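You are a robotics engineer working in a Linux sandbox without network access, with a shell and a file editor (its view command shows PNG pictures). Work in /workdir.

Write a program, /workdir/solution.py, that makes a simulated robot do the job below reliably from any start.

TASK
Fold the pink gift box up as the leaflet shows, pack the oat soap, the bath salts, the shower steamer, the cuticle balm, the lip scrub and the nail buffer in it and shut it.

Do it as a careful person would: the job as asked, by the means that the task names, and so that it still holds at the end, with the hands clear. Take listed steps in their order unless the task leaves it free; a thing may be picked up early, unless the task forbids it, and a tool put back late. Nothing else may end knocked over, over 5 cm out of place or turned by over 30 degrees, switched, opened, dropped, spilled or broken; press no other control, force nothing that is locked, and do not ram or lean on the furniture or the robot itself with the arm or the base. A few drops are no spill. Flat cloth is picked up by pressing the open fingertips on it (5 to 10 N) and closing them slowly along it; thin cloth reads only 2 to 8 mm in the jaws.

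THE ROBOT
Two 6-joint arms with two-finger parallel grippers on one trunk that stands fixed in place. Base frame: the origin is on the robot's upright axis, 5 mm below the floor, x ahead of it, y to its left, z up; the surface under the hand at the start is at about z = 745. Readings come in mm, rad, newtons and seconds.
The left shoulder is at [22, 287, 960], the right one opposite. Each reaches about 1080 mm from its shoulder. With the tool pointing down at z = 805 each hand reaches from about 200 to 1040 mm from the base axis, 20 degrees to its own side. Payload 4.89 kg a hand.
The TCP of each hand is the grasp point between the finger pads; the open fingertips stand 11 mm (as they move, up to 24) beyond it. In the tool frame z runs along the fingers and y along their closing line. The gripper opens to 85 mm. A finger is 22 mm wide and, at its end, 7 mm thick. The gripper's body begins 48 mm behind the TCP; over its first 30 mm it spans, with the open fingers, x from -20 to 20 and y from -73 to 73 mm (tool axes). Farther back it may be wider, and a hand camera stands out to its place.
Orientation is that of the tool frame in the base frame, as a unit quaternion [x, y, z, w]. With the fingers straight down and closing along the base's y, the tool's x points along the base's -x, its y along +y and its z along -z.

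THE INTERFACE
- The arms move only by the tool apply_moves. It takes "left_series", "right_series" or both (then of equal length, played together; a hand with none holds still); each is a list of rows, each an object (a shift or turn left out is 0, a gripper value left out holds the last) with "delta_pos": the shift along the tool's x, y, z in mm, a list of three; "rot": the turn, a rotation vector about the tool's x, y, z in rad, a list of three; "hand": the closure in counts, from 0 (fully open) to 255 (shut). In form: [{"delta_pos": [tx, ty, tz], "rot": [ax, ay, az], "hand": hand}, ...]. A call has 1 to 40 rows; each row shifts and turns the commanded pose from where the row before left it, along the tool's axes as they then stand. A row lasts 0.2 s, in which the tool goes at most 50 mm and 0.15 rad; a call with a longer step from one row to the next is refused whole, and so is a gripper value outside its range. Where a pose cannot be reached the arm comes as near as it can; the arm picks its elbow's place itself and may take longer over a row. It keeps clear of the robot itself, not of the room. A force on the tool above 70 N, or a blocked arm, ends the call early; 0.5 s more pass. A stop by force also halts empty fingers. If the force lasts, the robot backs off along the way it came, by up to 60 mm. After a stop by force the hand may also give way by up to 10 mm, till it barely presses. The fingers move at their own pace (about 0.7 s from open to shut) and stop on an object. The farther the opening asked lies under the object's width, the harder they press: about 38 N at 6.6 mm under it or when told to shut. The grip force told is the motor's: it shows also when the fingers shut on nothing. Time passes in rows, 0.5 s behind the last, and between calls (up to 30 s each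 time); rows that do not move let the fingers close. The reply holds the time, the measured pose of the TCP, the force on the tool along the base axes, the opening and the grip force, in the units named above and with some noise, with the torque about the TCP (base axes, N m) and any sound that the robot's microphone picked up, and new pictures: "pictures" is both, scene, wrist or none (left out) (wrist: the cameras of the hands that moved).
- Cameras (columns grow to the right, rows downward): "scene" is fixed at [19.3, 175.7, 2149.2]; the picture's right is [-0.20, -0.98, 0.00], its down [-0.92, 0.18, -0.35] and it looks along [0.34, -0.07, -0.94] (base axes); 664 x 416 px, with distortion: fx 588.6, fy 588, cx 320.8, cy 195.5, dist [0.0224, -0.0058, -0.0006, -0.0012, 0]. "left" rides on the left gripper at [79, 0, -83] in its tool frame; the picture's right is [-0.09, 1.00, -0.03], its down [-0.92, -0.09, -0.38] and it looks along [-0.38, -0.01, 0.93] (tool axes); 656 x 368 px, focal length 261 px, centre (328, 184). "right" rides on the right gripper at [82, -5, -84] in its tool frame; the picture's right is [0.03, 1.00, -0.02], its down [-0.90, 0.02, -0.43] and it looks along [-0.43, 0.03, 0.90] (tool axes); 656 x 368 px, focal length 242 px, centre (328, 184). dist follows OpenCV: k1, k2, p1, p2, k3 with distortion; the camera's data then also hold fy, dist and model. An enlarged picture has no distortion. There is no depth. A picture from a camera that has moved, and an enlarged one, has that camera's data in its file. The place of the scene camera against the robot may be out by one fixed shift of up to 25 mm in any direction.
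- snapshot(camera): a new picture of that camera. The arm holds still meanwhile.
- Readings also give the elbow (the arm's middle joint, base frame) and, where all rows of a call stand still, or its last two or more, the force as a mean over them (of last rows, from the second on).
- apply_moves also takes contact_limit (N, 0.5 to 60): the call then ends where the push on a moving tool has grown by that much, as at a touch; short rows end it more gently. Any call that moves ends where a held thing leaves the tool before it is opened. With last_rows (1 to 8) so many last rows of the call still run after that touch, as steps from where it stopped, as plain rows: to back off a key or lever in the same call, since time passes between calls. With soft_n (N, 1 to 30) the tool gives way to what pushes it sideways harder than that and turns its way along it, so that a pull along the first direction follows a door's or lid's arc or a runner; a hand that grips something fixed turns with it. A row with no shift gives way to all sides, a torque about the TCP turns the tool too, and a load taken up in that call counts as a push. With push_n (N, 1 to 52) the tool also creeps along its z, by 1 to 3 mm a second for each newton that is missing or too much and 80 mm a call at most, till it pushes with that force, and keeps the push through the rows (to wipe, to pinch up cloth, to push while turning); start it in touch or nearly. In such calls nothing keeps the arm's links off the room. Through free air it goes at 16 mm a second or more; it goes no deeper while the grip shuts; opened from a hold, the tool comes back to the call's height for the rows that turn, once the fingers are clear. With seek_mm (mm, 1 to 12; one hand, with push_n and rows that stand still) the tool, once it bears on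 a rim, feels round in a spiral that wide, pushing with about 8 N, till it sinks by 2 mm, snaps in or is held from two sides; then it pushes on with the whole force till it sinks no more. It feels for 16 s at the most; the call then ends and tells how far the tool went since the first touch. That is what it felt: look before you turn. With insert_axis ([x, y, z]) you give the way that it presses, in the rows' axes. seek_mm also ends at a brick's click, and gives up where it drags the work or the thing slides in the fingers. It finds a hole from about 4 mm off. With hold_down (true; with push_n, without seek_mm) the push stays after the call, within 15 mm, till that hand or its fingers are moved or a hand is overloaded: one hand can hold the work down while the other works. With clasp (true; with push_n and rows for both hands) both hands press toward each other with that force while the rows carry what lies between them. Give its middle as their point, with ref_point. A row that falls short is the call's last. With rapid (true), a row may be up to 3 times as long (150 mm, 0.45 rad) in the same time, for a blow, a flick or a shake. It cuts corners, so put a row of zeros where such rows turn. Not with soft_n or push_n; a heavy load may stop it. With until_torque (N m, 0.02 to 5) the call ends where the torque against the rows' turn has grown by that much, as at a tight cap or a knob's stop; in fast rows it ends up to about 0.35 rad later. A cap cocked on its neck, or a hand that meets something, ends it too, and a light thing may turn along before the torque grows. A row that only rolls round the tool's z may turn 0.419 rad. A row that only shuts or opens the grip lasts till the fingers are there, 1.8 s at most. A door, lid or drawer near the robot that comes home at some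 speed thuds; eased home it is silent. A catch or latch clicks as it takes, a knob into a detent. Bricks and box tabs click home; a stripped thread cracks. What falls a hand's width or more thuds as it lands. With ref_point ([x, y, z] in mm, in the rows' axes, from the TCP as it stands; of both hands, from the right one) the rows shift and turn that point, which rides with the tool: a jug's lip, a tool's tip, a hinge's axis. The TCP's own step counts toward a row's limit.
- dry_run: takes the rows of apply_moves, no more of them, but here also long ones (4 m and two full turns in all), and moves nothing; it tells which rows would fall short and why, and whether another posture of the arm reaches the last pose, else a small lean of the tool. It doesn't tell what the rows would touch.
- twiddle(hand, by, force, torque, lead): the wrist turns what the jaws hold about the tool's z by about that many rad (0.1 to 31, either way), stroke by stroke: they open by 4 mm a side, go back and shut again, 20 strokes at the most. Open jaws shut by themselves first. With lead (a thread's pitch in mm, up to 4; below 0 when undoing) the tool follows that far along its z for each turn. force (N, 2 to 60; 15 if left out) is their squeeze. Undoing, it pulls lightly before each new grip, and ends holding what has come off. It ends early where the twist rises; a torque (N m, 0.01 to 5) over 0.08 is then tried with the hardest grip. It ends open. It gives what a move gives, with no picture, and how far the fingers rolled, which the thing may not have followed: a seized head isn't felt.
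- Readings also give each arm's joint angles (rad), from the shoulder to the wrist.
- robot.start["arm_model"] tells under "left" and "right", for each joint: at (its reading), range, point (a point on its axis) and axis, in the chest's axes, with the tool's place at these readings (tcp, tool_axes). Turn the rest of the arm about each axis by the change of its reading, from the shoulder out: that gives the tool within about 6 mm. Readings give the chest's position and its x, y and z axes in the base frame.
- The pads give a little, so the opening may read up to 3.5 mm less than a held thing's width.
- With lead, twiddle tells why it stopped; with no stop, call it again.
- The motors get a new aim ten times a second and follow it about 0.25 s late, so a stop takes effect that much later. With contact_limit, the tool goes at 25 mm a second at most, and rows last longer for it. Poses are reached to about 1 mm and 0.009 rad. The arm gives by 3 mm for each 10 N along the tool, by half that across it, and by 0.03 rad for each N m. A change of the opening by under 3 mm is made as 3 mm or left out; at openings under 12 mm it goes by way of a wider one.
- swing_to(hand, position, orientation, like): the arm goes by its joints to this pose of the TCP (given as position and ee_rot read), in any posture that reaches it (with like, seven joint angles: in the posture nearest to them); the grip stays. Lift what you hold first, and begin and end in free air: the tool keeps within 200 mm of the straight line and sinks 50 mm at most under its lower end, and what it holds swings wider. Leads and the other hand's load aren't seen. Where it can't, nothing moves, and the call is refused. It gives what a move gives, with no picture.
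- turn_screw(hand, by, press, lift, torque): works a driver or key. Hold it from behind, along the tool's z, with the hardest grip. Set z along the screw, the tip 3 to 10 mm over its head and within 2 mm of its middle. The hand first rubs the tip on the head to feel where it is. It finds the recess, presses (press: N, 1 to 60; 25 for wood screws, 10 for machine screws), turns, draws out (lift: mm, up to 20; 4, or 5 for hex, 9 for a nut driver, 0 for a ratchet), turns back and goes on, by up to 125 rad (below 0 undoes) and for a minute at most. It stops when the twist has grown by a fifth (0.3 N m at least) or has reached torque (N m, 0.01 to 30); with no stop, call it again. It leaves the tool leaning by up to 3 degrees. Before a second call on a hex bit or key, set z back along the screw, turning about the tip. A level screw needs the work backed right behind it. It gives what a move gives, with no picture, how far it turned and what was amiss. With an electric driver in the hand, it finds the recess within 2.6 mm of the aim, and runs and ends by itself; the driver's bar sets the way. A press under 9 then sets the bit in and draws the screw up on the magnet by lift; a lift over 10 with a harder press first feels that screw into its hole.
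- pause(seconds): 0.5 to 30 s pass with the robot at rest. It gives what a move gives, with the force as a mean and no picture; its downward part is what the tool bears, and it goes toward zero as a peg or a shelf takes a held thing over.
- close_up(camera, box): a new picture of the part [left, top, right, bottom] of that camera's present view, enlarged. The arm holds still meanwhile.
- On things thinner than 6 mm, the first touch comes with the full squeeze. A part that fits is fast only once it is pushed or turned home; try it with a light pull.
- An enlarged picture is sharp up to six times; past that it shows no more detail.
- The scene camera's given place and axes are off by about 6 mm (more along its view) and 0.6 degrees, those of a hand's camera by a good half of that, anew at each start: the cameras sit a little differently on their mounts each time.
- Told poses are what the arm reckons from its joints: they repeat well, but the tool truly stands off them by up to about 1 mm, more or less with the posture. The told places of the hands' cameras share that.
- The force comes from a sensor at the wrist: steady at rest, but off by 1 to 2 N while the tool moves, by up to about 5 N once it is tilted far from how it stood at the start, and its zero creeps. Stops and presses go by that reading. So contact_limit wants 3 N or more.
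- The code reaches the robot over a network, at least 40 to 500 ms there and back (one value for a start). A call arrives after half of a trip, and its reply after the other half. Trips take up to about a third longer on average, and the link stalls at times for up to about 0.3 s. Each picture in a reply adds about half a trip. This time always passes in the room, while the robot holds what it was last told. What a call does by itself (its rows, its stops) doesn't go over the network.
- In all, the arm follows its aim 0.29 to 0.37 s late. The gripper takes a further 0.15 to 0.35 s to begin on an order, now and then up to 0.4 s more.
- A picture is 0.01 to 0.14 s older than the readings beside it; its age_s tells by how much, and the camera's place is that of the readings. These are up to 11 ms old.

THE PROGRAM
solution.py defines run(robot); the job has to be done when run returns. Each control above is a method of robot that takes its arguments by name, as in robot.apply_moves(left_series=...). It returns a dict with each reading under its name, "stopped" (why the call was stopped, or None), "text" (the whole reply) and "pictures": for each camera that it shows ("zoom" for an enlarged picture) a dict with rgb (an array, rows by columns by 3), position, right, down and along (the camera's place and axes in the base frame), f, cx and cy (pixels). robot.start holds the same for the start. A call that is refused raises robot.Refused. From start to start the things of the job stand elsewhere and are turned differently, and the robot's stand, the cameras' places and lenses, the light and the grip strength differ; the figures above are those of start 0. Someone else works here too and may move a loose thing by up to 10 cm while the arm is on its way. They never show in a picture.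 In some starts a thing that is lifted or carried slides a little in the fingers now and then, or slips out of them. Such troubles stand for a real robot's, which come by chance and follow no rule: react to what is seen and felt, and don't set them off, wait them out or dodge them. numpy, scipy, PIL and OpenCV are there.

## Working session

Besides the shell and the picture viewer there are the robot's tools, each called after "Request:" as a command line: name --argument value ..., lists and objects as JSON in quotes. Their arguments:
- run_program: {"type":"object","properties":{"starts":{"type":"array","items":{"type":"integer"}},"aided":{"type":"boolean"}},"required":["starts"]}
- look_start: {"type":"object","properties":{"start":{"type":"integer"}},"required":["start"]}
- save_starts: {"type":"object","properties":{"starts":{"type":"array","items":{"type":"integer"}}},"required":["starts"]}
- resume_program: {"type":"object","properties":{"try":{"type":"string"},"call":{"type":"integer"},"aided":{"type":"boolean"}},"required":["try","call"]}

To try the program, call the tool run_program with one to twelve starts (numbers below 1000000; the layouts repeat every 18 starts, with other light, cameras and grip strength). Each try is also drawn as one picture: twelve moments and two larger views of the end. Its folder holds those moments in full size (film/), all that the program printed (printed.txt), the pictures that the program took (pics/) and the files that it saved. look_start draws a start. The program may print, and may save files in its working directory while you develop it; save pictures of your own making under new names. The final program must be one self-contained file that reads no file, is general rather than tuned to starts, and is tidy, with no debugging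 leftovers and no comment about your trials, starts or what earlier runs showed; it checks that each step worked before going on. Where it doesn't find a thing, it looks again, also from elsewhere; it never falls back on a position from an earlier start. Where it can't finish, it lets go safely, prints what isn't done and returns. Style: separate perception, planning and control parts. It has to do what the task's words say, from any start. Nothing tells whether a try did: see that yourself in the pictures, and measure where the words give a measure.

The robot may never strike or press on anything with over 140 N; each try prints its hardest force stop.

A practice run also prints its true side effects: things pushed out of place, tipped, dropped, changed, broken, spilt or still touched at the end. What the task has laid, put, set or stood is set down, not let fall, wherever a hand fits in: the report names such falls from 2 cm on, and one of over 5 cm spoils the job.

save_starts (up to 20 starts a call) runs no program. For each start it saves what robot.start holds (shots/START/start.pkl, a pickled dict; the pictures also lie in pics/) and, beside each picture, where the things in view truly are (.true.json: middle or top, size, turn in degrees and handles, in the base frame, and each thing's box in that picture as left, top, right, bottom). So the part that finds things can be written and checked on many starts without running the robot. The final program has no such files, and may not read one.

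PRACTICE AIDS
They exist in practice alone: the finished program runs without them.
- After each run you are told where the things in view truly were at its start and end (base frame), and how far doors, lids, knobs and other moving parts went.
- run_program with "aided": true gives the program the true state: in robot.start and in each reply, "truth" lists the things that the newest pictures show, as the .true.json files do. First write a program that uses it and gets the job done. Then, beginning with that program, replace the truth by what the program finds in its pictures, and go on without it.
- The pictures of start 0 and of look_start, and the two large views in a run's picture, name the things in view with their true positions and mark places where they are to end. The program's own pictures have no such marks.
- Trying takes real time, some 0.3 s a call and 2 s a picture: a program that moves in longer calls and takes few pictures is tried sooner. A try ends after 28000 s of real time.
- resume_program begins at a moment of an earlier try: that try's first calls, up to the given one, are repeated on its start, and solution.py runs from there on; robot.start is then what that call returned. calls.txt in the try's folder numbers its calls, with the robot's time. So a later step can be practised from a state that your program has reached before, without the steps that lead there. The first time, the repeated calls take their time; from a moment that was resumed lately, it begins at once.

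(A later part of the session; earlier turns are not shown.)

Request:
run_program --starts '[3000,3001,3002,3003,3005,3007,3008,3010,3011,3013,3014,3017]'

```text
start 3000: the program ran to its end; ended at 1521 s after 738 calls; force stops 0; side effects: none; picture: runs/092_start3000/film.png
truly, at the start (base frame, mm): pink gift box middle [802.0, 130.0, 744.0], turned 25.0 degrees; oat soap middle [774.0, -57.0, 762.0], turned -178.0 degrees; pink gift box inside top [802.0, 131.0, 745.0], turned 25.0 degrees; bath salts middle [777.0, -128.0, 762.0], turned -69.0 degrees; shower steamer middle [848.0, -63.0, 762.0], turned -66.0 degrees; cuticle balm middle [955.0, -66.0, 759.0], turned -142.0 degrees; lip scrub middle [851.0, -122.0, 761.0], turned 114.0 degrees; nail buffer middle [928.0, -144.0, 760.0], turned -92.0 degrees; pink gift box left back ear middle [643.0, 183.0, 744.0], turned to 0.0 degrees (shut 90.0, open 0.0); pink gift box left lid wing middle [602.0, 292.0, 744.0], turned to 0.0 degrees (shut 90.0, open 0.0); pink gift box left side middle [692.0, 78.0, 744.0], turned to 0.1 degrees (shut 90.0, open 0.0); pink gift box back wall middle [753.0, 235.0, 744.0], turned to 0.0 degrees (shut 90.0, open 0.0); pink gift box lid middle [706.0, 336.0, 744.0], turned to 0.0 degrees (shut 90.0, open 0.0); pink gift box lid flap middle [660.0, 434.0, 744.0], turned to -0.0 degrees (shut 90.0, open 0.0); pink gift box left front ear middle [742.0, -27.0, 744.0], turned to 0.0 degrees (shut 90.0, open 0.0); gift board middle [855.0, -109.0, 747.0], turned -99.0 degrees
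truly, at the end (base frame, mm): pink gift box middle [752.0, 125.0, 744.0], turned 19.0 degrees; oat soap middle [774.0, -57.0, 759.0], turned -179.0 degrees; pink gift box inside top [751.0, 126.0, 745.0], turned 19.0 degrees; bath salts middle [779.0, 104.0, 756.0], turned -70.0 degrees; shower steamer middle [706.0, 137.0, 756.0], turned -70.0 degrees; cuticle balm middle [823.0, 120.0, 754.0], turned -137.0 degrees; lip scrub middle [742.0, 150.0, 756.0], turned 66.0 degrees; nail buffer middle [792.0, 168.0, 755.0], turned -71.0 degrees; pink gift box lid flap middle [652.0, 411.0, 838.0], turned to 69.0 degrees (shut 90.0, open 0.0); pink gift box left lid wing middle [594.0, 300.0, 810.0], turned to 93.4 degrees (shut 90.0, open 0.0); pink gift box lid middle [679.0, 333.0, 789.0], turned to -2.0 degrees (shut 90.0, open 0.0)
truly, parts that move: pink gift box left back ear turns from 90 (shut) to 0 (open) degrees: 0 at the start, -59.5 to 156.2 on the way, 91.9 at the end; pink gift box left lid wing turns from 90 (shut) to 0 (open) degrees: 0 at the start, -6.1 to 156.1 on the way, 93.4 at the end; pink gift box left side turns from 90 (shut) to 0 (open) degrees: 0.1 at the start, -5.8 to 157.4 on the way, 90.6 at the end; pink gift box back wall turns from 90 (shut) to 0 (open) degrees: 0 at the start, -0.2 to 87.8 on the way, 20.4 at the end; pink gift box lid turns from 90 (shut) to 0 (open) degrees: 0 at the start, -2.2 to 0.1 on the way, -2 at the end; pink gift box lid flap turns from 90 (shut) to 0 (open) degrees: -0 at the start, -0 to 134.6 on the way, 69 at the end; pink gift box left front ear turns from 90 (shut) to 0 (open) degrees: 0 at the start, -59.6 to 153.9 on the way, 89.6 at the end; pink gift box front wall turns from 90 (shut) to 0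 (open) degrees: -0 at the start, -0.3 to 90.5 on the way, 89.5 at the end
done: find the blank and the things
done: fold the side walls up
done: turn the front ears in
done: fold the front wall over the ears
done: turn the back ears in
done: fold the back wall
done: fold the lid's wings and tuck flap
setback with the oat soap: it was gripped by its end
setback with the oat soap: it was gripped by its end
setback with the oat soap: it was gripped by its end
setback with the oat soap: it was gripped by its end
setback with the oat soap: it was gripped by its end
setback with the oat soap: it was gripped by its end
setback with the oat soap: it was gripped by its end
setback with the oat soap: it was gripped by its end
setback with the oat soap: it was gripped by its end
not done, because not packed: oat soap: pack the things; shut the lid; leave the box well on the table

start 3001: the program ran to its end; ended at 1540 s after 633 calls; force stops 0; side effects: none; picture: runs/092_start3001/film.png
truly, at the start (base frame, mm): pink gift box middle [840.0, 261.0, 736.0], turned -8.0 degrees; oat soap middle [685.0, -210.0, 753.0], turned -6.0 degrees; pink gift box inside top [840.0, 262.0, 737.0], turned -8.0 degrees; bath salts middle [753.0, -259.0, 755.0], turned -80.0 degrees; shower steamer middle [689.0, -130.0, 754.0], turned -96.0 degrees; cuticle balm middle [772.0, -166.0, 750.0], turned 171.0 degrees; lip scrub middle [693.0, -55.0, 752.0], turned -108.0 degrees; nail buffer middle [777.0, -89.0, 752.0], turned -129.0 degrees; pink gift box left side middle [719.0, 279.0, 736.0], turned to 0.0 degrees (shut 90.0, open 0.0); gift board middle [731.0, -153.0, 738.0], turned -8.0 degrees; pink gift box left front ear middle [702.0, 164.0,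 736.0], turned to -0.0 degrees (shut 90.0, open 0.0); pink gift box left back ear middle [736.0, 393.0, 736.0], turned to 0.0 degrees (shut 90.0, open 0.0); pink gift box front wall middle [823.0, 147.0, 736.0], turned to -0.0 degrees (shut 90.0, open 0.0); pink gift box wall top middle [819.0, 118.0, 736.0], turned to -0.0 degrees (shut 90.0, open 0.0); pink gift box left lid wing middle [762.0, 507.0, 736.0], turned to 0.0 degrees (shut 90.0, open 0.0); pink gift box back wall middle [857.0, 376.0, 736.0], turned to -0.0 degrees (shut 90.0, open 0.0)
truly, at the end (base frame, mm): pink gift box inside top [777.0, 147.0, 737.0], turned 8.0 degrees
truly, parts that move: pink gift box left side turns from 90 (shut) to 0 (open) degrees: 0 at the start, 0 to 154 on the way, 90.3 at the end; pink gift box left front ear turns from 90 (shut) to 0 (open) degrees: -0 at the start, -46.6 to 154.6 on the way, 89.6 at the end; pink gift box left back ear turns from 90 (shut) to 0 (open) degrees: 0 at the start, -46.5 to 156.9 on the way, 91.6 at the end; pink gift box front wall turns from 90 (shut) to 0 (open) degrees: -0 at the start, -1.7 to 90.5 on the way, 89.5 at the end; pink gift box wall top turns from 90 (shut) to 0 (open) degrees: -0 at the start, -0.6 to 102.5 on the way, 88.9 at the end; pink gift box left lid wing turns from 90 (shut) to 0 (open) degrees: 0 at the start, -4.9 to 156.3 on the way, 93.5 at the end; pink gift box back wall turns from 90 (shut) to 0 (open) degrees: -0 at the start, -0.1 to 87.8 on the way, 87.8 at the end; pink gift box right side turns from 90 (shut) to 0 (open) degrees: 0 at the start, 0 to 152.9 on the way, 90.3 at the end
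done: find the blank and the things
done: fold the side walls up
done: turn the front ears in
done: fold the front wall over the ears
done: turn the back ears in
done: fold the back wall
done: fold the lid's wings and tuck flap
setback with the shower steamer: the thing slipped out
done: pack the things
done: shut the lid
done: leave the box well on the table

start 3002: the program ran to its end; ended at 1287 s after 591 calls; force stops 0; side effects: gift steamer broken; picture: runs/092_start3002/film.png
truly, at the start (base frame, mm): pink gift box middle [383.0, 185.0, 742.0], turned -12.0 degrees; oat soap middle [314.0, -64.0, 758.0], turned 99.0 degrees; pink gift box inside top [383.0, 186.0, 743.0], turned -12.0 degrees; bath salts middle [296.0, -124.0, 759.0], turned -55.0 degrees; shower steamer middle [500.0, -114.0, 758.0], turned -29.0 degrees; cuticle balm middle [377.0, -142.0, 756.0], turned -129.0 degrees; lip scrub middle [394.0, -73.0, 757.0], turned 99.0 degrees; nail buffer middle [461.0, -168.0, 758.0], turned -67.0 degrees; coral towel middle [621.0, -360.0, 763.0], its own corners [[579.0, -247.0, 747.0], [542.0, -356.0, 747.0], [523.0, -475.0, 748.0], [611.0, -266.0, 784.0]], 29% lying open; gift box leaflet middle [721.0, 200.0, 874.0], turned -82.0 degrees; pink gift box right lid wing middle [543.0, 387.0, 742.0], turned to 0.0 degrees (shut 90.0, open 0.0); pink gift box right back ear middle [526.0, 271.0, 742.0], turned to 0.0 degrees (shut 90.0, open 0.0); pink gift box right side middle [502.0, 159.0, 742.0], turned to 0.0 degrees (shut 90.0, open 0.0); pink gift box lid middle [432.0, 407.0, 742.0], turned to 0.0 degrees (shut 90.0, open 0.0); pink gift box back wall middle [408.0, 298.0, 742.0], turned to -0.0 degrees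 (shut 90.0, open 0.0); pink gift box lid flap middle [455.0, 513.0, 742.0], turned to 0.0 degrees (shut 90.0, open 0.0)
truly, at the end (base frame, mm): pink gift box middle [399.0, 182.0, 742.0], turned -18.0 degrees; coral towel middle [621.0, -360.0, 763.0], its own corners [[579.0, -247.0, 747.0], [542.0, -356.0, 747.0], [523.0, -475.0, 748.0], [611.0, -266.0, 784.0]], 29% lying open; gift board middle [394.0, -122.0, 744.0], turned -103.0 degrees
truly, parts that move: pink gift box right lid wing turns from 90 (shut) to 0 (open) degrees: 0 at the start, 0 to 154.1 on the way, 92 at the end; pink gift box right back ear turns from 90 (shut) to 0 (open) degrees: 0 at the start, -47.2 to 155.7 on the way, 91.5 at the end; pink gift box right side turns from 90 (shut) to 0 (open) degrees: 0 at the start, 0 to 154.2 on the way, 90.5 at the end; pink gift box lid turns from 90 (shut) to 0 (open) degrees: 0 at the start, -2.6 to 92 on the way, 92 at the end; pink gift box back wall turns from 90 (shut) to 0 (open) degrees: -0 at the start, -0.1 to 87.8 on the way, 87.8 at the end; pink gift box lid flap turns from 90 (shut) to 0 (open) degrees: 0 at the start, 0 to 136.3 on the way, 87.8 at the end; pink gift box front wall turns from 90 (shut) to 0 (open) degrees: -0 at the start, -0.4 to 90.6 on the way, 89.5 at the end; pink gift box left side turns from 90 (shut) to 0 (open) degrees: 0 at the start, 0 to 153.8 on the way, 90 at the end
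done: find the blank and the things
done: fold the side walls up
done: turn the front ears in
done: fold the front wall over the ears
done: turn the back ears in
done: fold the back wall
done: fold the lid's wings and tuck flap
done: pack the things
done: shut the lid
done: leave the box well on the table

start 3003: the program ran to its end; ended at 1246 s after 562 calls; force stops 0; side effects: none; picture: runs/092_start3003/film.png
truly, at the start (base frame, mm): pink gift box middle [415.0, 150.0, 747.0], turned 15.0 degrees; oat soap middle [365.0, -131.0, 763.0], turned 30.0 degrees; pink gift box inside top [415.0, 151.0, 748.0], turned 15.0 degrees; bath salts middle [387.0, -204.0, 766.0], turned 146.0 degrees; shower steamer middle [450.0, -133.0, 764.0], turned 176.0 degrees; cuticle balm middle [464.0, -191.0, 762.0], turned -80.0 degrees; lip scrub middle [532.0, -134.0, 764.0], turned 115.0 degrees; nail buffer middle [561.0, -228.0, 763.0], turned 122.0 degrees; gift board middle [463.0, -174.0, 749.0], turned -93.0 degrees; coral towel middle [667.0, -417.0, 768.0], its own corners [[619.0, -307.0, 752.0], [587.0, -417.0, 753.0], [575.0, -537.0, 754.0], [652.0, -324.0, 789.0]], 29% lying open; pink gift box right front ear middle [563.0, 70.0, 747.0], turned to -0.0 degrees (shut 90.0, open 0.0); gift box leaflet middle [776.0, 62.0, 879.0], turned -101.0 degrees; pink gift box right side middle [533.0, 182.0, 747.0], turned to 0.0 degrees (shut 90.0, open 0.0); pink gift box front wall middle [446.0, 38.0, 747.0], turned to -0.0 degrees (shut 90.0, open 0.0); pink gift box wall top middle [453.0, 11.0, 747.0], turned to -0.0 degrees (shut 90.0, open 0.0); pink gift box inner wall middle [461.0, -16.0, 747.0], turned to -0.0 degrees (shut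 90.0, open 0.0)
truly, at the end (base frame, mm): gift board middle [463.0, -174.0, 749.0], turned -93.0 degrees; coral towel middle [667.0, -417.0, 768.0], its own corners [[619.0, -307.0, 752.0], [587.0, -417.0, 753.0], [575.0, -537.0, 754.0], [652.0, -324.0, 789.0]], 29% lying open
truly, parts that move: pink gift box right front ear turns from 90 (shut) to 0 (open) degrees: -0 at the start, -45.5 to 152.2 on the way, 89.6 at the end; pink gift box right side turns from 90 (shut) to 0 (open) degrees: 0 at the start, 0 to 153.7 on the way, 90.2 at the end; pink gift box front wall turns from 90 (shut) to 0 (open) degrees: -0 at the start, -0.2 to 90.5 on the way, 89.5 at the end; pink gift box wall top turns from 90 (shut) to 0 (open) degrees: -0 at the start, -0.3 to 99.9 on the way, 88.7 at the end; pink gift box inner wall turns from 90 (shut) to 0 (open) degrees: -0 at the start, -0.1 to 106 on the way, 90.5 at the end; pink gift box right lid wing turns from 90 (shut) to 0 (open) degrees: 0 at the start, 0 to 154.3 on the way, 92.2 at the end; pink gift box right back ear turns from 90 (shut) to 0 (open) degrees: 0 at the start, -45.4 to 155.7 on the way, 91 at the end; pink gift box back wall turns from 90 (shut) to 0 (open) degrees: -0 at the start, -0 to 87.8 on the way, 87.8 at the end
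done: find the blank and the things
done: fold the side walls up
done: turn the front ears in
done: fold the front wall over the ears
done: turn the back ears in
done: fold the back wall
done: fold the lid's wings and tuck flap
setback with the bath salts: the grip was amiss
done: pack the things
done: shut the lid
done: leave the box well on the table

start 3005: the program ran to its end; ended at 1177 s after 565 calls; force stops 0; side effects: none; picture: runs/092_start3005/film.png
truly, at the start (base frame, mm): pink gift box middle [417.0, 233.0, 743.0], turned 14.0 degrees; oat soap middle [382.0, -219.0, 758.0], turned 150.0 degrees; pink gift box inside top [417.0, 234.0, 744.0], turned 14.0 degrees; bath salts middle [448.0, -249.0, 760.0], turned 81.0 degrees; shower steamer middle [380.0, -147.0, 761.0], turned 177.0 degrees; cuticle balm middle [467.0, -158.0, 757.0], turned 18.0 degrees; lip scrub middle [386.0, -27.0, 758.0], turned 63.0 degrees; nail buffer middle [480.0, -57.0, 758.0], turned -176.0 degrees; pink gift box right front ear middle [563.0, 148.0, 743.0], turned to -0.0 degrees (shut 90.0, open 0.0); gift box leaflet middle [752.0, 126.0, 875.0], turned -100.0 degrees; pink gift box wall top middle [451.0, 93.0, 743.0], turned to -0.0 degrees (shut 90.0, open 0.0); pink gift box front wall middle [445.0, 121.0, 743.0], turned to -0.0 degrees (shut 90.0, open 0.0); pink gift box inner wall middle [458.0, 66.0, 743.0], turned to -0.0 degrees (shut 90.0, open 0.0); pink gift box right side middle [536.0, 262.0, 743.0], turned to 0.0 degrees (shut 90.0, open 0.0); pink gift box left front ear middle [326.0, 91.0, 743.0], turned to -0.0 degrees (shut 90.0, open 0.0); coral towel middle [629.0, -348.0, 764.0], its own corners [[593.0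, -233.0, 748.0], [550.0, -339.0, 749.0], [526.0, -457.0, 750.0], [624.0, -253.0, 785.0]], 29% lying open
truly, at the end (base frame, mm): gift board middle [420.0, -143.0, 745.0], turned -5.0 degrees; coral towel middle [629.0, -348.0, 764.0], its own corners [[593.0, -233.0, 748.0], [550.0, -339.0, 749.0], [526.0, -457.0, 750.0], [624.0, -253.0, 785.0]], 29% lying open; pink gift box back wall middle [475.0, 283.0, 769.0], turned to 87.8 degrees (shut 90.0, open 0.0)
truly, parts that move: pink gift box right front ear turns from 90 (shut) to 0 (open) degrees: -0 at the start, -45.3 to 153.4 on the way, 89.6 at the end; pink gift box wall top turns from 90 (shut) to 0 (open) degrees: -0 at the start, -0.2 to 101.1 on the way, 88.4 at the end; pink gift box front wall turns from 90 (shut) to 0 (open) degrees: -0 at the start, -0.2 to 90.5 on the way, 89.5 at the end; pink gift box inner wall turns from 90 (shut) to 0 (open) degrees: -0 at the start, -0.5 to 106.2 on the way, 90.8 at the end; pink gift box right side turns from 90 (shut) to 0 (open) degrees: 0 at the start, 0 to 153.7 on the way, 90.1 at the end; pink gift box left front ear turns from 90 (shut) to 0 (open) degrees: -0 at the start, -52 to 153.7 on the way, 89.6 at the end; pink gift box right lid wing turns from 90 (shut) to 0 (open) degrees: 0 at the start, 0 to 154.4 on the way, 92.2 at the end; pink gift box right back ear turns from 90 (shut) to 0 (open) degrees: 0 at the start, -45.3 to 156.2 on the way, 91 at the end
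done: find the blank and the things
done: fold the side walls up
done: turn the front ears in
done: fold the front wall over the ears
done: turn the back ears in
done: fold the back wall
done: fold the lid's wings and tuck flap
done: pack the things
done: shut the lid
done: leave the box well on the table

start 3007: the program ran to its end; ended at 1293 s after 565 calls; force stops 0; side effects: none; picture: runs/092_start3007/film.png
truly, at the start (base frame, mm): pink gift box middle [692.0, 199.0, 736.0], turned -7.0 degrees; oat soap middle [623.0, -135.0, 751.0], turned 80.0 degrees; pink gift box inside top [692.0, 200.0, 737.0], turned -7.0 degrees; bath salts middle [647.0, -204.0, 754.0], turned -177.0 degrees; shower steamer middle [705.0, -84.0, 752.0], turned -160.0 degrees; cuticle balm middle [739.0, -185.0, 750.0], turned 61.0 degrees; lip scrub middle [792.0, -96.0, 751.0], turned -150.0 degrees; nail buffer middle [813.0, -146.0, 751.0], turned 98.0 degrees; pink gift box left side middle [571.0, 214.0, 736.0], turned to 0.0 degrees (shut 90.0, open 0.0); pink gift box left front ear middle [557.0, 99.0, 736.0], turned to -0.0 degrees (shut 90.0, open 0.0); pink gift box front wall middle [677.0, 84.0, 736.0], turned to -0.0 degrees (shut 90.0, open 0.0); pink gift box left back ear middle [586.0, 328.0, 736.0], turned to 0.0 degrees (shut 90.0, open 0.0); pink gift box wall top middle [674.0, 56.0, 736.0], turned to -0.0 degrees (shut 90.0, open 0.0); pink gift box back wall middle [707.0, 314.0, 736.0], turned to -0.0 degrees (shut 90.0, open 0.0); pink gift box inner wall middle [670.0, 28.0, 736.0], turned to 0.0 degrees (shut 90.0, open 0.0); pink gift box right side middle [813.0, 183.0, 736.0], turned to 0.0 degrees (shut 90.0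, open 0.0)
truly, at the end (base frame, mm): 
truly, parts that move: pink gift box left side turns from 90 (shut) to 0 (open) degrees: 0 at the start, 0 to 155.1 on the way, 90.4 at the end; pink gift box left front ear turns from 90 (shut) to 0 (open) degrees: -0 at the start, -50.8 to 155.1 on the way, 89.6 at the end; pink gift box front wall turns from 90 (shut) to 0 (open) degrees: -0 at the start, -0 to 90.6 on the way, 89.5 at the end; pink gift box left back ear turns from 90 (shut) to 0 (open) degrees: 0 at the start, -50.7 to 156.9 on the way, 91.1 at the end; pink gift box wall top turns from 90 (shut) to 0 (open) degrees: -0 at the start, -0.1 to 99.9 on the way, 88.7 at the end; pink gift box back wall turns from 90 (shut) to 0 (open) degrees: -0 at the start, -0.2 to 87.8 on the way, 87.8 at the end; pink gift box inner wall turns from 90 (shut) to 0 (open) degrees: 0 at the start, -0.4 to 106.5 on the way, 90.5 at the end; pink gift box right side turns from 90 (shut) to 0 (open) degrees: 0 at the start, 0 to 153.5 on the way, 90.2 at the end
done: find the blank and the things
done: fold the side walls up
done: turn the front ears in
done: fold the front wall over the ears
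done: turn the back ears in
done: fold the back wall
done: fold the lid's wings and tuck flap
done: pack the things
done: shut the lid
done: leave the box well on the table

start 3008: the program ran to its end; ended at 1310 s after 568 calls; force stops 0; side effects: none; picture: runs/092_start3008/film.png
truly, at the start (base frame, mm): pink gift box middle [784.0, 174.0, 750.0], turned -11.0 degrees; oat soap middle [707.0, -135.0, 766.0], turned -57.0 degrees; pink gift box inside top [785.0, 176.0, 751.0], turned -11.0 degrees; bath salts middle [732.0, -187.0, 768.0], turned -47.0 degrees; shower steamer middle [799.0, -151.0, 768.0], turned 41.0 degrees; cuticle balm middle [792.0, -85.0, 764.0], turned 84.0 degrees; lip scrub middle [862.0, -89.0, 766.0], turned 154.0 degrees; nail buffer middle [911.0, -138.0, 766.0], turned -1.0 degrees; pink gift box left side middle [664.0, 197.0, 750.0], turned to 0.0 degrees (shut 90.0, open 0.0); pink gift box left front ear middle [643.0, 83.0, 750.0], turned to -0.0 degrees (shut 90.0, open 0.0); gift board middle [804.0, -134.0, 752.0], turned -67.0 degrees; pink gift box left back ear middle [686.0, 310.0, 750.0], turned to 0.0 degrees (shut 90.0, open 0.0); pink gift box front wall middle [763.0, 61.0, 750.0], turned to -0.0 degrees (shut 90.0, open 0.0); pink gift box inner wall middle [752.0, 5.0, 750.0], turned to -0.0 degrees (shut 90.0, open 0.0); pink gift box wall top middle [757.0, 33.0, 750.0], turned to -0.0 degrees (shut 90.0, open 0.0); pink gift box back wall middle [806.0, 288.0, 750.0], turned to -0.0 degrees (shut 90.0, open 0.0)
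truly, at the end (base frame, mm): 
truly, parts that move: pink gift box left side turns from 90 (shut) to 0 (open) degrees: 0 at the start, 0 to 154.2 on the way, 90.4 at the end; pink gift box left front ear turns from 90 (shut) to 0 (open) degrees: -0 at the start, -47.5 to 154.5 on the way, 89.6 at the end; pink gift box left back ear turns from 90 (shut) to 0 (open) degrees: 0 at the start, -47.4 to 156.5 on the way, 91 at the end; pink gift box front wall turns from 90 (shut) to 0 (open) degrees: -0 at the start, -0.3 to 90.5 on the way, 89.5 at the end; pink gift box inner wall turns from 90 (shut) to 0 (open) degrees: -0 at the start, -0 to 106.2 on the way, 90.5 at the end; pink gift box wall top turns from 90 (shut) to 0 (open) degrees: -0 at the start, -0.2 to 101.2 on the way, 88.7 at the end; pink gift box back wall turns from 90 (shut) to 0 (open) degrees: -0 at the start, -0.3 to 87.8 on the way, 87.8 at the end; pink gift box right side turns from 90 (shut) to 0 (open) degrees: 0 at the start, 0 to 152.7 on the way, 90.1 at the end
done: find the blank and the things
done: fold the side walls up
done: turn the front ears in
done: fold the front wall over the ears
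done: turn the back ears in
done: fold the back wall
done: fold the lid's wings and tuck flap
setback with the bath salts: the grip was amiss
done: pack the things
done: shut the lid
done: leave the box well on the table

start 3010: the program ran to its end; ended at 1119 s after 590 calls; force stops 0; side effects: none; picture: runs/092_start3010/film.png
truly, at the start (base frame, mm): pink gift box middle [460.0, 164.0, 739.0], turned 20.0 degrees; oat soap middle [542.0, -216.0, 755.0], turned -49.0 degrees; pink gift box inside top [460.0, 165.0, 740.0], turned 20.0 degrees; bath salts middle [522.0, -155.0, 757.0], turned -39.0 degrees; shower steamer middle [463.0, -196.0, 756.0], turned 122.0 degrees; cuticle balm middle [366.0, -223.0, 753.0], turned -153.0 degrees; lip scrub middle [439.0, -144.0, 754.0], turned -137.0 degrees; nail buffer middle [366.0, -156.0, 755.0], turned 58.0 degrees; coral towel middle [645.0, -418.0, 760.0], its own corners [[604.0, -305.0, 744.0], [566.0, -413.0, 744.0], [547.0, -532.0, 745.0], [636.0, -324.0, 781.0]], 29% lying open; gift box leaflet middle [741.0, 109.0, 871.0], turned -84.0 degrees; pink gift box right front ear middle [614.0, 95.0, 739.0], turned to -0.0 degrees (shut 90.0, open 0.0); pink gift box front wall middle [499.0, 55.0, 739.0], turned to -0.0 degrees (shut 90.0, open 0.0); pink gift box right side middle [575.0, 205.0, 739.0], turned to 0.0 degrees (shut 90.0, open 0.0); pink gift box wall top middle [509.0, 28.0, 739.0], turned to -0.0 degrees (shut 90.0, open 0.0); pink gift box inner wall middle [518.0, 2.0, 739.0], turned to -0.0 degrees (shut 90.0, open 0.0); pink gift box right back ear middle [536.0, 313.0, 739.0], turned to 0.0 degrees (shut 90.0, open 0.0)
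truly, at the end (base frame, mm): pink gift box inside top [501.0, 166.0, 740.0], turned -4.0 degrees; gift board middle [460.0, -184.0, 741.0], turned 101.0 degrees; coral towel middle [645.0, -418.0, 760.0], its own corners [[604.0, -305.0, 744.0], [566.0, -413.0, 744.0], [547.0, -532.0, 745.0], [636.0, -324.0, 781.0]], 29% lying open
truly, parts that move: pink gift box right front ear turns from 90 (shut) to 0 (open) degrees: -0 at the start, -47.4 to 153.8 on the way, 89.6 at the end; pink gift box front wall turns from 90 (shut) to 0 (open) degrees: -0 at the start, -0.2 to 90.6 on the way, 89.5 at the end; pink gift box right side turns from 90 (shut) to 0 (open) degrees: 0 at the start, 0 to 154.2 on the way, 90.5 at the end; pink gift box wall top turns from 90 (shut) to 0 (open) degrees: -0 at the start, -0.3 to 102.8 on the way, 89.1 at the end; pink gift box inner wall turns from 90 (shut) to 0 (open) degrees: -0 at the start, -0.5 to 105.8 on the way, 90.1 at the end; pink gift box right back ear turns from 90 (shut) to 0 (open) degrees: 0 at the start, -47.3 to 153.8 on the way, 90.7 at the end; pink gift box right lid wing turns from 90 (shut) to 0 (open) degrees: 0 at the start, 0 to 154.9 on the way, 92.5 at the end; pink gift box back wall turns from 90 (shut) to 0 (open) degrees: -0 at the start, -0 to 88.8 on the way, 88.8 at the end
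done: find the blank and the things
done: fold the side walls up
done: turn the front ears in
done: fold the front wall over the ears
done: turn the back ears in
done: fold the back wall
done: fold the lid's wings and tuck flap
done: pack the things
done: shut the lid
done: leave the box well on the table

start 3011: the program ran to its end; ended at 1337 s after 569 calls; force stops 0; side effects: none; picture: runs/092_start3011/film.png
truly, at the start (base frame, mm): pink gift box middle [597.0, 249.0, 742.0], turned 3.0 degrees; oat soap middle [717.0, -76.0, 758.0], turned -1.0 degrees; pink gift box inside top [597.0, 250.0, 743.0], turned 3.0 degrees; bath salts middle [652.0, -28.0, 759.0], turned -152.0 degrees; shower steamer middle [645.0, -249.0, 759.0], turned -85.0 degrees; cuticle balm middle [617.0, -124.0, 757.0], turned -166.0 degrees; lip scrub middle [680.0, -160.0, 757.0], turned -152.0 degrees; nail buffer middle [598.0, -203.0, 758.0], turned -73.0 degrees; pink gift box right side middle [719.0, 256.0, 742.0], turned to 0.0 degrees (shut 90.0, open 0.0); pink gift box right back ear middle [711.0, 371.0, 742.0], turned to 0.0 degrees (shut 90.0, open 0.0); pink gift box back wall middle [590.0, 365.0, 742.0], turned to -0.0 degrees (shut 90.0, open 0.0); pink gift box right front ear middle [726.0, 140.0, 742.0], turned to -0.0 degrees (shut 90.0, open 0.0); gift box leaflet middle [957.0, 312.0, 874.0], turned -76.0 degrees; pink gift box right lid wing middle [696.0, 487.0, 742.0], turned to 0.0 degrees (shut 90.0, open 0.0); pink gift box front wall middle [604.0, 134.0, 742.0], turned to -0.0 degrees (shut 90.0, open 0.0); pink gift box lid middle [583.0, 476.0, 742.0], turned to 0.0 degrees (shut 90.0, open 0.0)
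truly, at the end (base frame, mm): 
truly, parts that move: pink gift box right side turns from 90 (shut) to 0 (open) degrees: 0 at the start, 0 to 153.1 on the way, 90.5 at the end; pink gift box right back ear turns from 90 (shut) to 0 (open) degrees: 0 at the start, -42.5 to 156.8 on the way, 91.3 at the end; pink gift box back wall turns from 90 (shut) to 0 (open) degrees: -0 at the start, -0.2 to 87.8 on the way, 87.8 at the end; pink gift box right front ear turns from 90 (shut) to 0 (open) degrees: -0 at the start, -42.6 to 153.5 on the way, 89.6 at the end; pink gift box right lid wing turns from 90 (shut) to 0 (open) degrees: 0 at the start, 0 to 155.6 on the way, 93.1 at the end; pink gift box front wall turns from 90 (shut) to 0 (open) degrees: -0 at the start, -0 to 90.6 on the way, 89.5 at the end; pink gift box lid turns from 90 (shut) to 0 (open) degrees: 0 at the start, -2.3 to 92.1 on the way, 92.1 at the end; pink gift box left lid wing turns from 90 (shut) to 0 (open) degrees: 0 at the start, 0 to 155.5 on the way, 92.9 at the end
done: find the blank and the things
done: fold the side walls up
done: turn the front ears in
done: fold the front wall over the ears
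done: turn the back ears in
done: fold the back wall
done: fold the lid's wings and tuck flap
done: pack the things
done: shut the lid
done: leave the box well on the table

start 3013: the program ran to its end; ended at 1314 s after 574 calls; force stops 0; side effects: none; picture: runs/092_start3013/film.png
truly, at the start (base frame, mm): pink gift box middle [331.0, 104.0, 738.0], turned 5.0 degrees; oat soap middle [389.0, -135.0, 755.0], turned 85.0 degrees; pink gift box inside top [330.0, 105.0, 739.0], turned 5.0 degrees; bath salts middle [321.0, -138.0, 756.0], turned -83.0 degrees; shower steamer middle [371.0, -247.0, 755.0], turned 137.0 degrees; cuticle balm middle [307.0, -259.0, 753.0], turned -96.0 degrees; lip scrub middle [373.0, -334.0, 754.0], turned -37.0 degrees; nail buffer middle [310.0, -322.0, 754.0], turned 66.0 degrees; coral towel middle [580.0, -449.0, 759.0], its own corners [[538.0, -336.0, 743.0], [501.0, -445.0, 743.0], [483.0, -564.0, 744.0], [570.0, -355.0, 780.0]], 29% lying open; gift box leaflet middle [754.0, 55.0, 870.0], turned -99.0 degrees; pink gift box right front ear middle [463.0, -1.0, 738.0], turned to -0.0 degrees (shut 90.0, open 0.0); pink gift box right side middle [452.0, 115.0, 738.0], turned to 0.0 degrees (shut 90.0, open 0.0); pink gift box front wall middle [341.0, -12.0, 738.0], turned to -0.0 degrees (shut 90.0, open 0.0); pink gift box right back ear middle [441.0, 229.0, 738.0], turned to 0.0 degrees (shut 90.0, open 0.0); pink gift box wall top middle [344.0, -40.0, 738.0], turned to -0.0 degrees (shut 90.0, open 0.0); gift board middle [344.0, -251.0, 740.0], turned 176.0 degrees
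truly, at the end (base frame, mm): pink gift box middle [471.0, 64.0, 738.0], turned -4.0 degrees; gift board middle [344.0, -250.0, 740.0], turned 176.0 degrees; coral towel middle [580.0, -449.0, 759.0], its own corners [[538.0, -336.0, 743.0], [501.0, -445.0, 743.0], [483.0, -564.0, 744.0], [570.0, -355.0, 780.0]], 29% lying open; pink gift box wall top middle [465.0, -23.0, 790.0], turned to 88.9 degrees (shut 90.0, open 0.0); pink gift box front wall middle [465.0, -25.0, 764.0], turned to 89.5 degrees (shut 90.0, open 0.0); pink gift box inner wall middle [465.0, -20.0, 765.0], turned to 90.3 degrees (shut 90.0, open 0.0); pink gift box lid flap middle [465.0, -17.0, 766.0], turned to 87.2 degrees (shut 90.0, open 0.0)
truly, parts that move: pink gift box right front ear turns from 90 (shut) to 0 (open) degrees: -0 at the start, -47.3 to 154.3 on the way, 89.6 at the end; pink gift box right side turns from 90 (shut) to 0 (open) degrees: 0 at the start, 0 to 154.2 on the way, 90.3 at the end; pink gift box front wall turns from 90 (shut) to 0 (open) degrees: -0 at the start, -0 to 90.5 on the way, 89.5 at the end; pink gift box right back ear turns from 90 (shut) to 0 (open) degrees: 0 at the start, -47.3 to 155.7 on the way, 91.3 at the end; pink gift box wall top turns from 90 (shut) to 0 (open) degrees: -0 at the start, -0.1 to 102.6 on the way, 88.9 at the end; pink gift box inner wall turns from 90 (shut) to 0 (open) degrees: -0 at the start, -0.9 to 105.4 on the way, 90.3 at the end; pink gift box back wall turns from 90 (shut) to 0 (open) degrees: -0 at the start, -0 to 87.8 on the way, 87.8 at the end; pink gift box left side turns from 90 (shut) to 0 (open) degrees: -0 at the start, -0 to 154.6 on the way, 90.4 at the end
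done: find the blank and the things
done: fold the side walls up
done: turn the front ears in
done: fold the front wall over the ears
done: turn the back ears in
done: fold the back wall
done: fold the lid's wings and tuck flap
done: pack the things
done: shut the lid
done: leave the box well on the table

start 3014: the program ran to its end; ended at 1279 s after 593 calls; force stops 0; side effects: none; picture: runs/092_start3014/film.png
truly, at the start (base frame, mm): pink gift box middle [467.0, 229.0, 738.0], turned -4.0 degrees; oat soap middle [439.0, -43.0, 754.0], turned -131.0 degrees; pink gift box inside top [467.0, 230.0, 739.0], turned -4.0 degrees; bath salts middle [516.0, -62.0, 755.0], turned -105.0 degrees; shower steamer middle [474.0, -147.0, 755.0], turned -10.0 degrees; cuticle balm middle [388.0, -109.0, 753.0], turned -128.0 degrees; lip scrub middle [426.0, -222.0, 754.0], turned -68.0 degrees; nail buffer middle [346.0, -217.0, 755.0], turned -158.0 degrees; gift box leaflet middle [786.0, 238.0, 869.0], turned -102.0 degrees; pink gift box right back ear middle [598.0, 335.0, 738.0], turned to 0.0 degrees (shut 90.0, open 0.0); pink gift box right side middle [589.0, 220.0, 738.0], turned to 0.0 degrees (shut 90.0, open 0.0); pink gift box right lid wing middle [598.0, 452.0, 738.0], turned to 0.0 degrees (shut 90.0, open 0.0); coral towel middle [646.0, -333.0, 758.0], its own corners [[616.0, -217.0, 743.0], [568.0, -321.0, 743.0], [538.0, -438.0, 744.0], [646.0, -239.0, 779.0]], 29% lying open; pink gift box back wall middle [476.0, 345.0, 738.0], turned to -0.0 degrees (shut 90.0, open 0.0); pink gift box right front ear middle [580.0, 104.0, 738.0], turned to -0.0 degrees (shut 90.0, open 0.0); pink gift box lid middle [485.0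, 456.0, 738.0], turned to 0.0 degrees (shut 90.0, open 0.0)
truly, at the end (base frame, mm): gift board middle [423.0, -140.0, 740.0], turned 152.0 degrees; coral towel middle [646.0, -333.0, 758.0], its own corners [[616.0, -217.0, 743.0], [568.0, -321.0, 743.0], [538.0, -438.0, 744.0], [646.0, -239.0, 779.0]], 29% lying open; pink gift box back wall middle [476.0, 313.0, 764.0], turned to 87.8 degrees (shut 90.0, open 0.0)
truly, parts that move: pink gift box right back ear turns from 90 (shut) to 0 (open) degrees: 0 at the start, -41.7 to 156.1 on the way, 91 at the end; pink gift box right side turns from 90 (shut) to 0 (open) degrees: 0 at the start, 0 to 152.9 on the way, 90.1 at the end; pink gift box right lid wing turns from 90 (shut) to 0 (open) degrees: 0 at the start, 0 to 154.3 on the way, 92.2 at the end; pink gift box back wall turns from 90 (shut) to 0 (open) degrees: -0 at the start, -0.2 to 87.8 on the way, 87.8 at the end; pink gift box right front ear turns from 90 (shut) to 0 (open) degrees: -0 at the start, -41.7 to 153.5 on the way, 89.6 at the end; pink gift box lid turns from 90 (shut) to 0 (open) degrees: 0 at the start, -2.3 to 92 on the way, 92 at the end; pink gift box lid flap turns from 90 (shut) to 0 (open) degrees: 0 at the start, 0 to 133.8 on the way, 87.9 at the end; pink gift box front wall turns from 90 (shut) to 0 (open) degrees: -0 at the start, -0 to 90.5 on the way, 89.5 at the end
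done: find the blank and the things
done: fold the side walls up
done: turn the front ears in
done: fold the front wall over the ears
done: turn the back ears in
done: fold the back wall
done: fold the lid's wings and tuck flap
setback with the cuticle balm: the grip was amiss
done: pack the things
done: shut the lid
done: leave the box well on the table

start 3017: the program ran to its end; ended at 1259 s after 608 calls; force stops 0; side effects: none; picture: runs/092_start3017/film.png
truly, at the start (base frame, mm): pink gift box middle [420.0, 267.0, 734.0], turned -2.0 degrees; oat soap middle [278.0, 14.0, 749.0], turned 98.0 degrees; pink gift box inside top [420.0, 268.0, 735.0], turned -2.0 degrees; bath salts middle [292.0, -81.0, 751.0], turned -6.0 degrees; shower steamer middle [374.0, 17.0, 751.0], turned -8.0 degrees; cuticle balm middle [346.0, -77.0, 748.0], turned -128.0 degrees; lip scrub middle [448.0, -21.0, 749.0], turned -39.0 degrees; nail buffer middle [460.0, -74.0, 750.0], turned 115.0 degrees; gift box leaflet middle [712.0, 248.0, 866.0], turned -90.0 degrees; pink gift box right back ear middle [546.0, 378.0, 734.0], turned to 0.0 degrees (shut 90.0, open 0.0); coral towel middle [589.0, -270.0, 755.0], its own corners [[549.0, -157.0, 739.0], [510.0, -264.0, 740.0], [489.0, -383.0, 741.0], [581.0, -176.0, 776.0]], 29% lying open; pink gift box right side middle [542.0, 263.0, 734.0], turned to 0.0 degrees (shut 90.0, open 0.0); pink gift box right lid wing middle [541.0, 495.0, 734.0], turned to 0.0 degrees (shut 90.0, open 0.0); pink gift box back wall middle [424.0, 383.0, 734.0], turned to -0.0 degrees (shut 90.0, open 0.0); pink gift box right front ear middle [538.0, 147.0, 734.0], turned to -0.0 degrees (shut 90.0, open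 0.0); pink gift box lid middle [427.0, 495.0, 734.0], turned to 0.0 degrees (shut 90.0, open 0.0)
truly, at the end (base frame, mm): coral towel middle [589.0, -270.0, 755.0], its own corners [[549.0, -157.0, 739.0], [510.0, -264.0, 740.0], [489.0, -383.0, 741.0], [581.0, -176.0, 776.0]], 29% lying open; pink gift box back wall middle [459.0, 397.0, 760.0], turned to 87.8 degrees (shut 90.0, open 0.0); pink gift box lid middle [452.0, 312.0, 787.0], turned to 91.5 degrees (shut 90.0, open 0.0); pink gift box right lid wing middle [543.0, 300.0, 766.0], turned to 92.1 degrees (shut 90.0, open 0.0); pink gift box right side middle [547.0, 298.0, 760.0], turned to 90.0 degrees (shut 90.0, open 0.0); gift board middle [370.0, -43.0, 736.0], turned -90.0 degrees
truly, parts that move: pink gift box right back ear turns from 90 (shut) to 0 (open) degrees: 0 at the start, -44.7 to 156.1 on the way, 90.9 at the end; pink gift box right side turns from 90 (shut) to 0 (open) degrees: 0 at the start, 0 to 153.6 on the way, 90 at the end; pink gift box right lid wing turns from 90 (shut) to 0 (open) degrees: 0 at the start, 0 to 154.1 on the way, 92.1 at the end; pink gift box back wall turns from 90 (shut) to 0 (open) degrees: -0 at the start, -0.2 to 87.8 on the way, 87.8 at the end; pink gift box right front ear turns from 90 (shut) to 0 (open) degrees: -0 at the start, -44.7 to 151.2 on the way, 89.6 at the end; pink gift box lid turns from 90 (shut) to 0 (open) degrees: 0 at the start, -2.2 to 91.6 on the way, 91.5 at the end; pink gift box front wall turns from 90 (shut) to 0 (open) degrees: -0 at the start, -0 to 90.5 on the way, 89.5 at the end; pink gift box left side turns from 90 (shut) to 0 (open) degrees: 0 at the start, 0 to 153.1 on the way, 90.3 at the end
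done: find the blank and the things
done: fold the side walls up
done: turn the front ears in
done: fold the front wall over the ears
done: turn the back ears in
done: fold the back wall
done: fold the lid's wings and tuck flap
setback with the lip scrub: the grip was amiss
done: pack the things
done: shut the lid
done: leave the box well on the table
```

```bash
cd /workdir; ls; wc -l src/*; ls runs | tail -20
```

```text
dev
final_092.py
off
pics
runs
shots
solution.py
src
src_055
src_064
src_071
src_077
src_078
src_086
src_089
src_092
start0
  268 src/a_model.py
  334 src/b_perception.py
  227 src/c_motions.py
  466 src/d_planning.py
  343 src/e_control.py
  416 src/f_job.py
   95 src/z_dev.py
 2149 total
088_start2079
088_start2082
088_start2088
089_start2010
089_start2064
089_start2082
090_start2076
091_start2073
092_start3000
092_start3001
092_start3002
092_start3003
092_start3005
092_start3007
092_start3008
092_start3010
092_start3011
092_start3013
092_start3014
092_start3017
```

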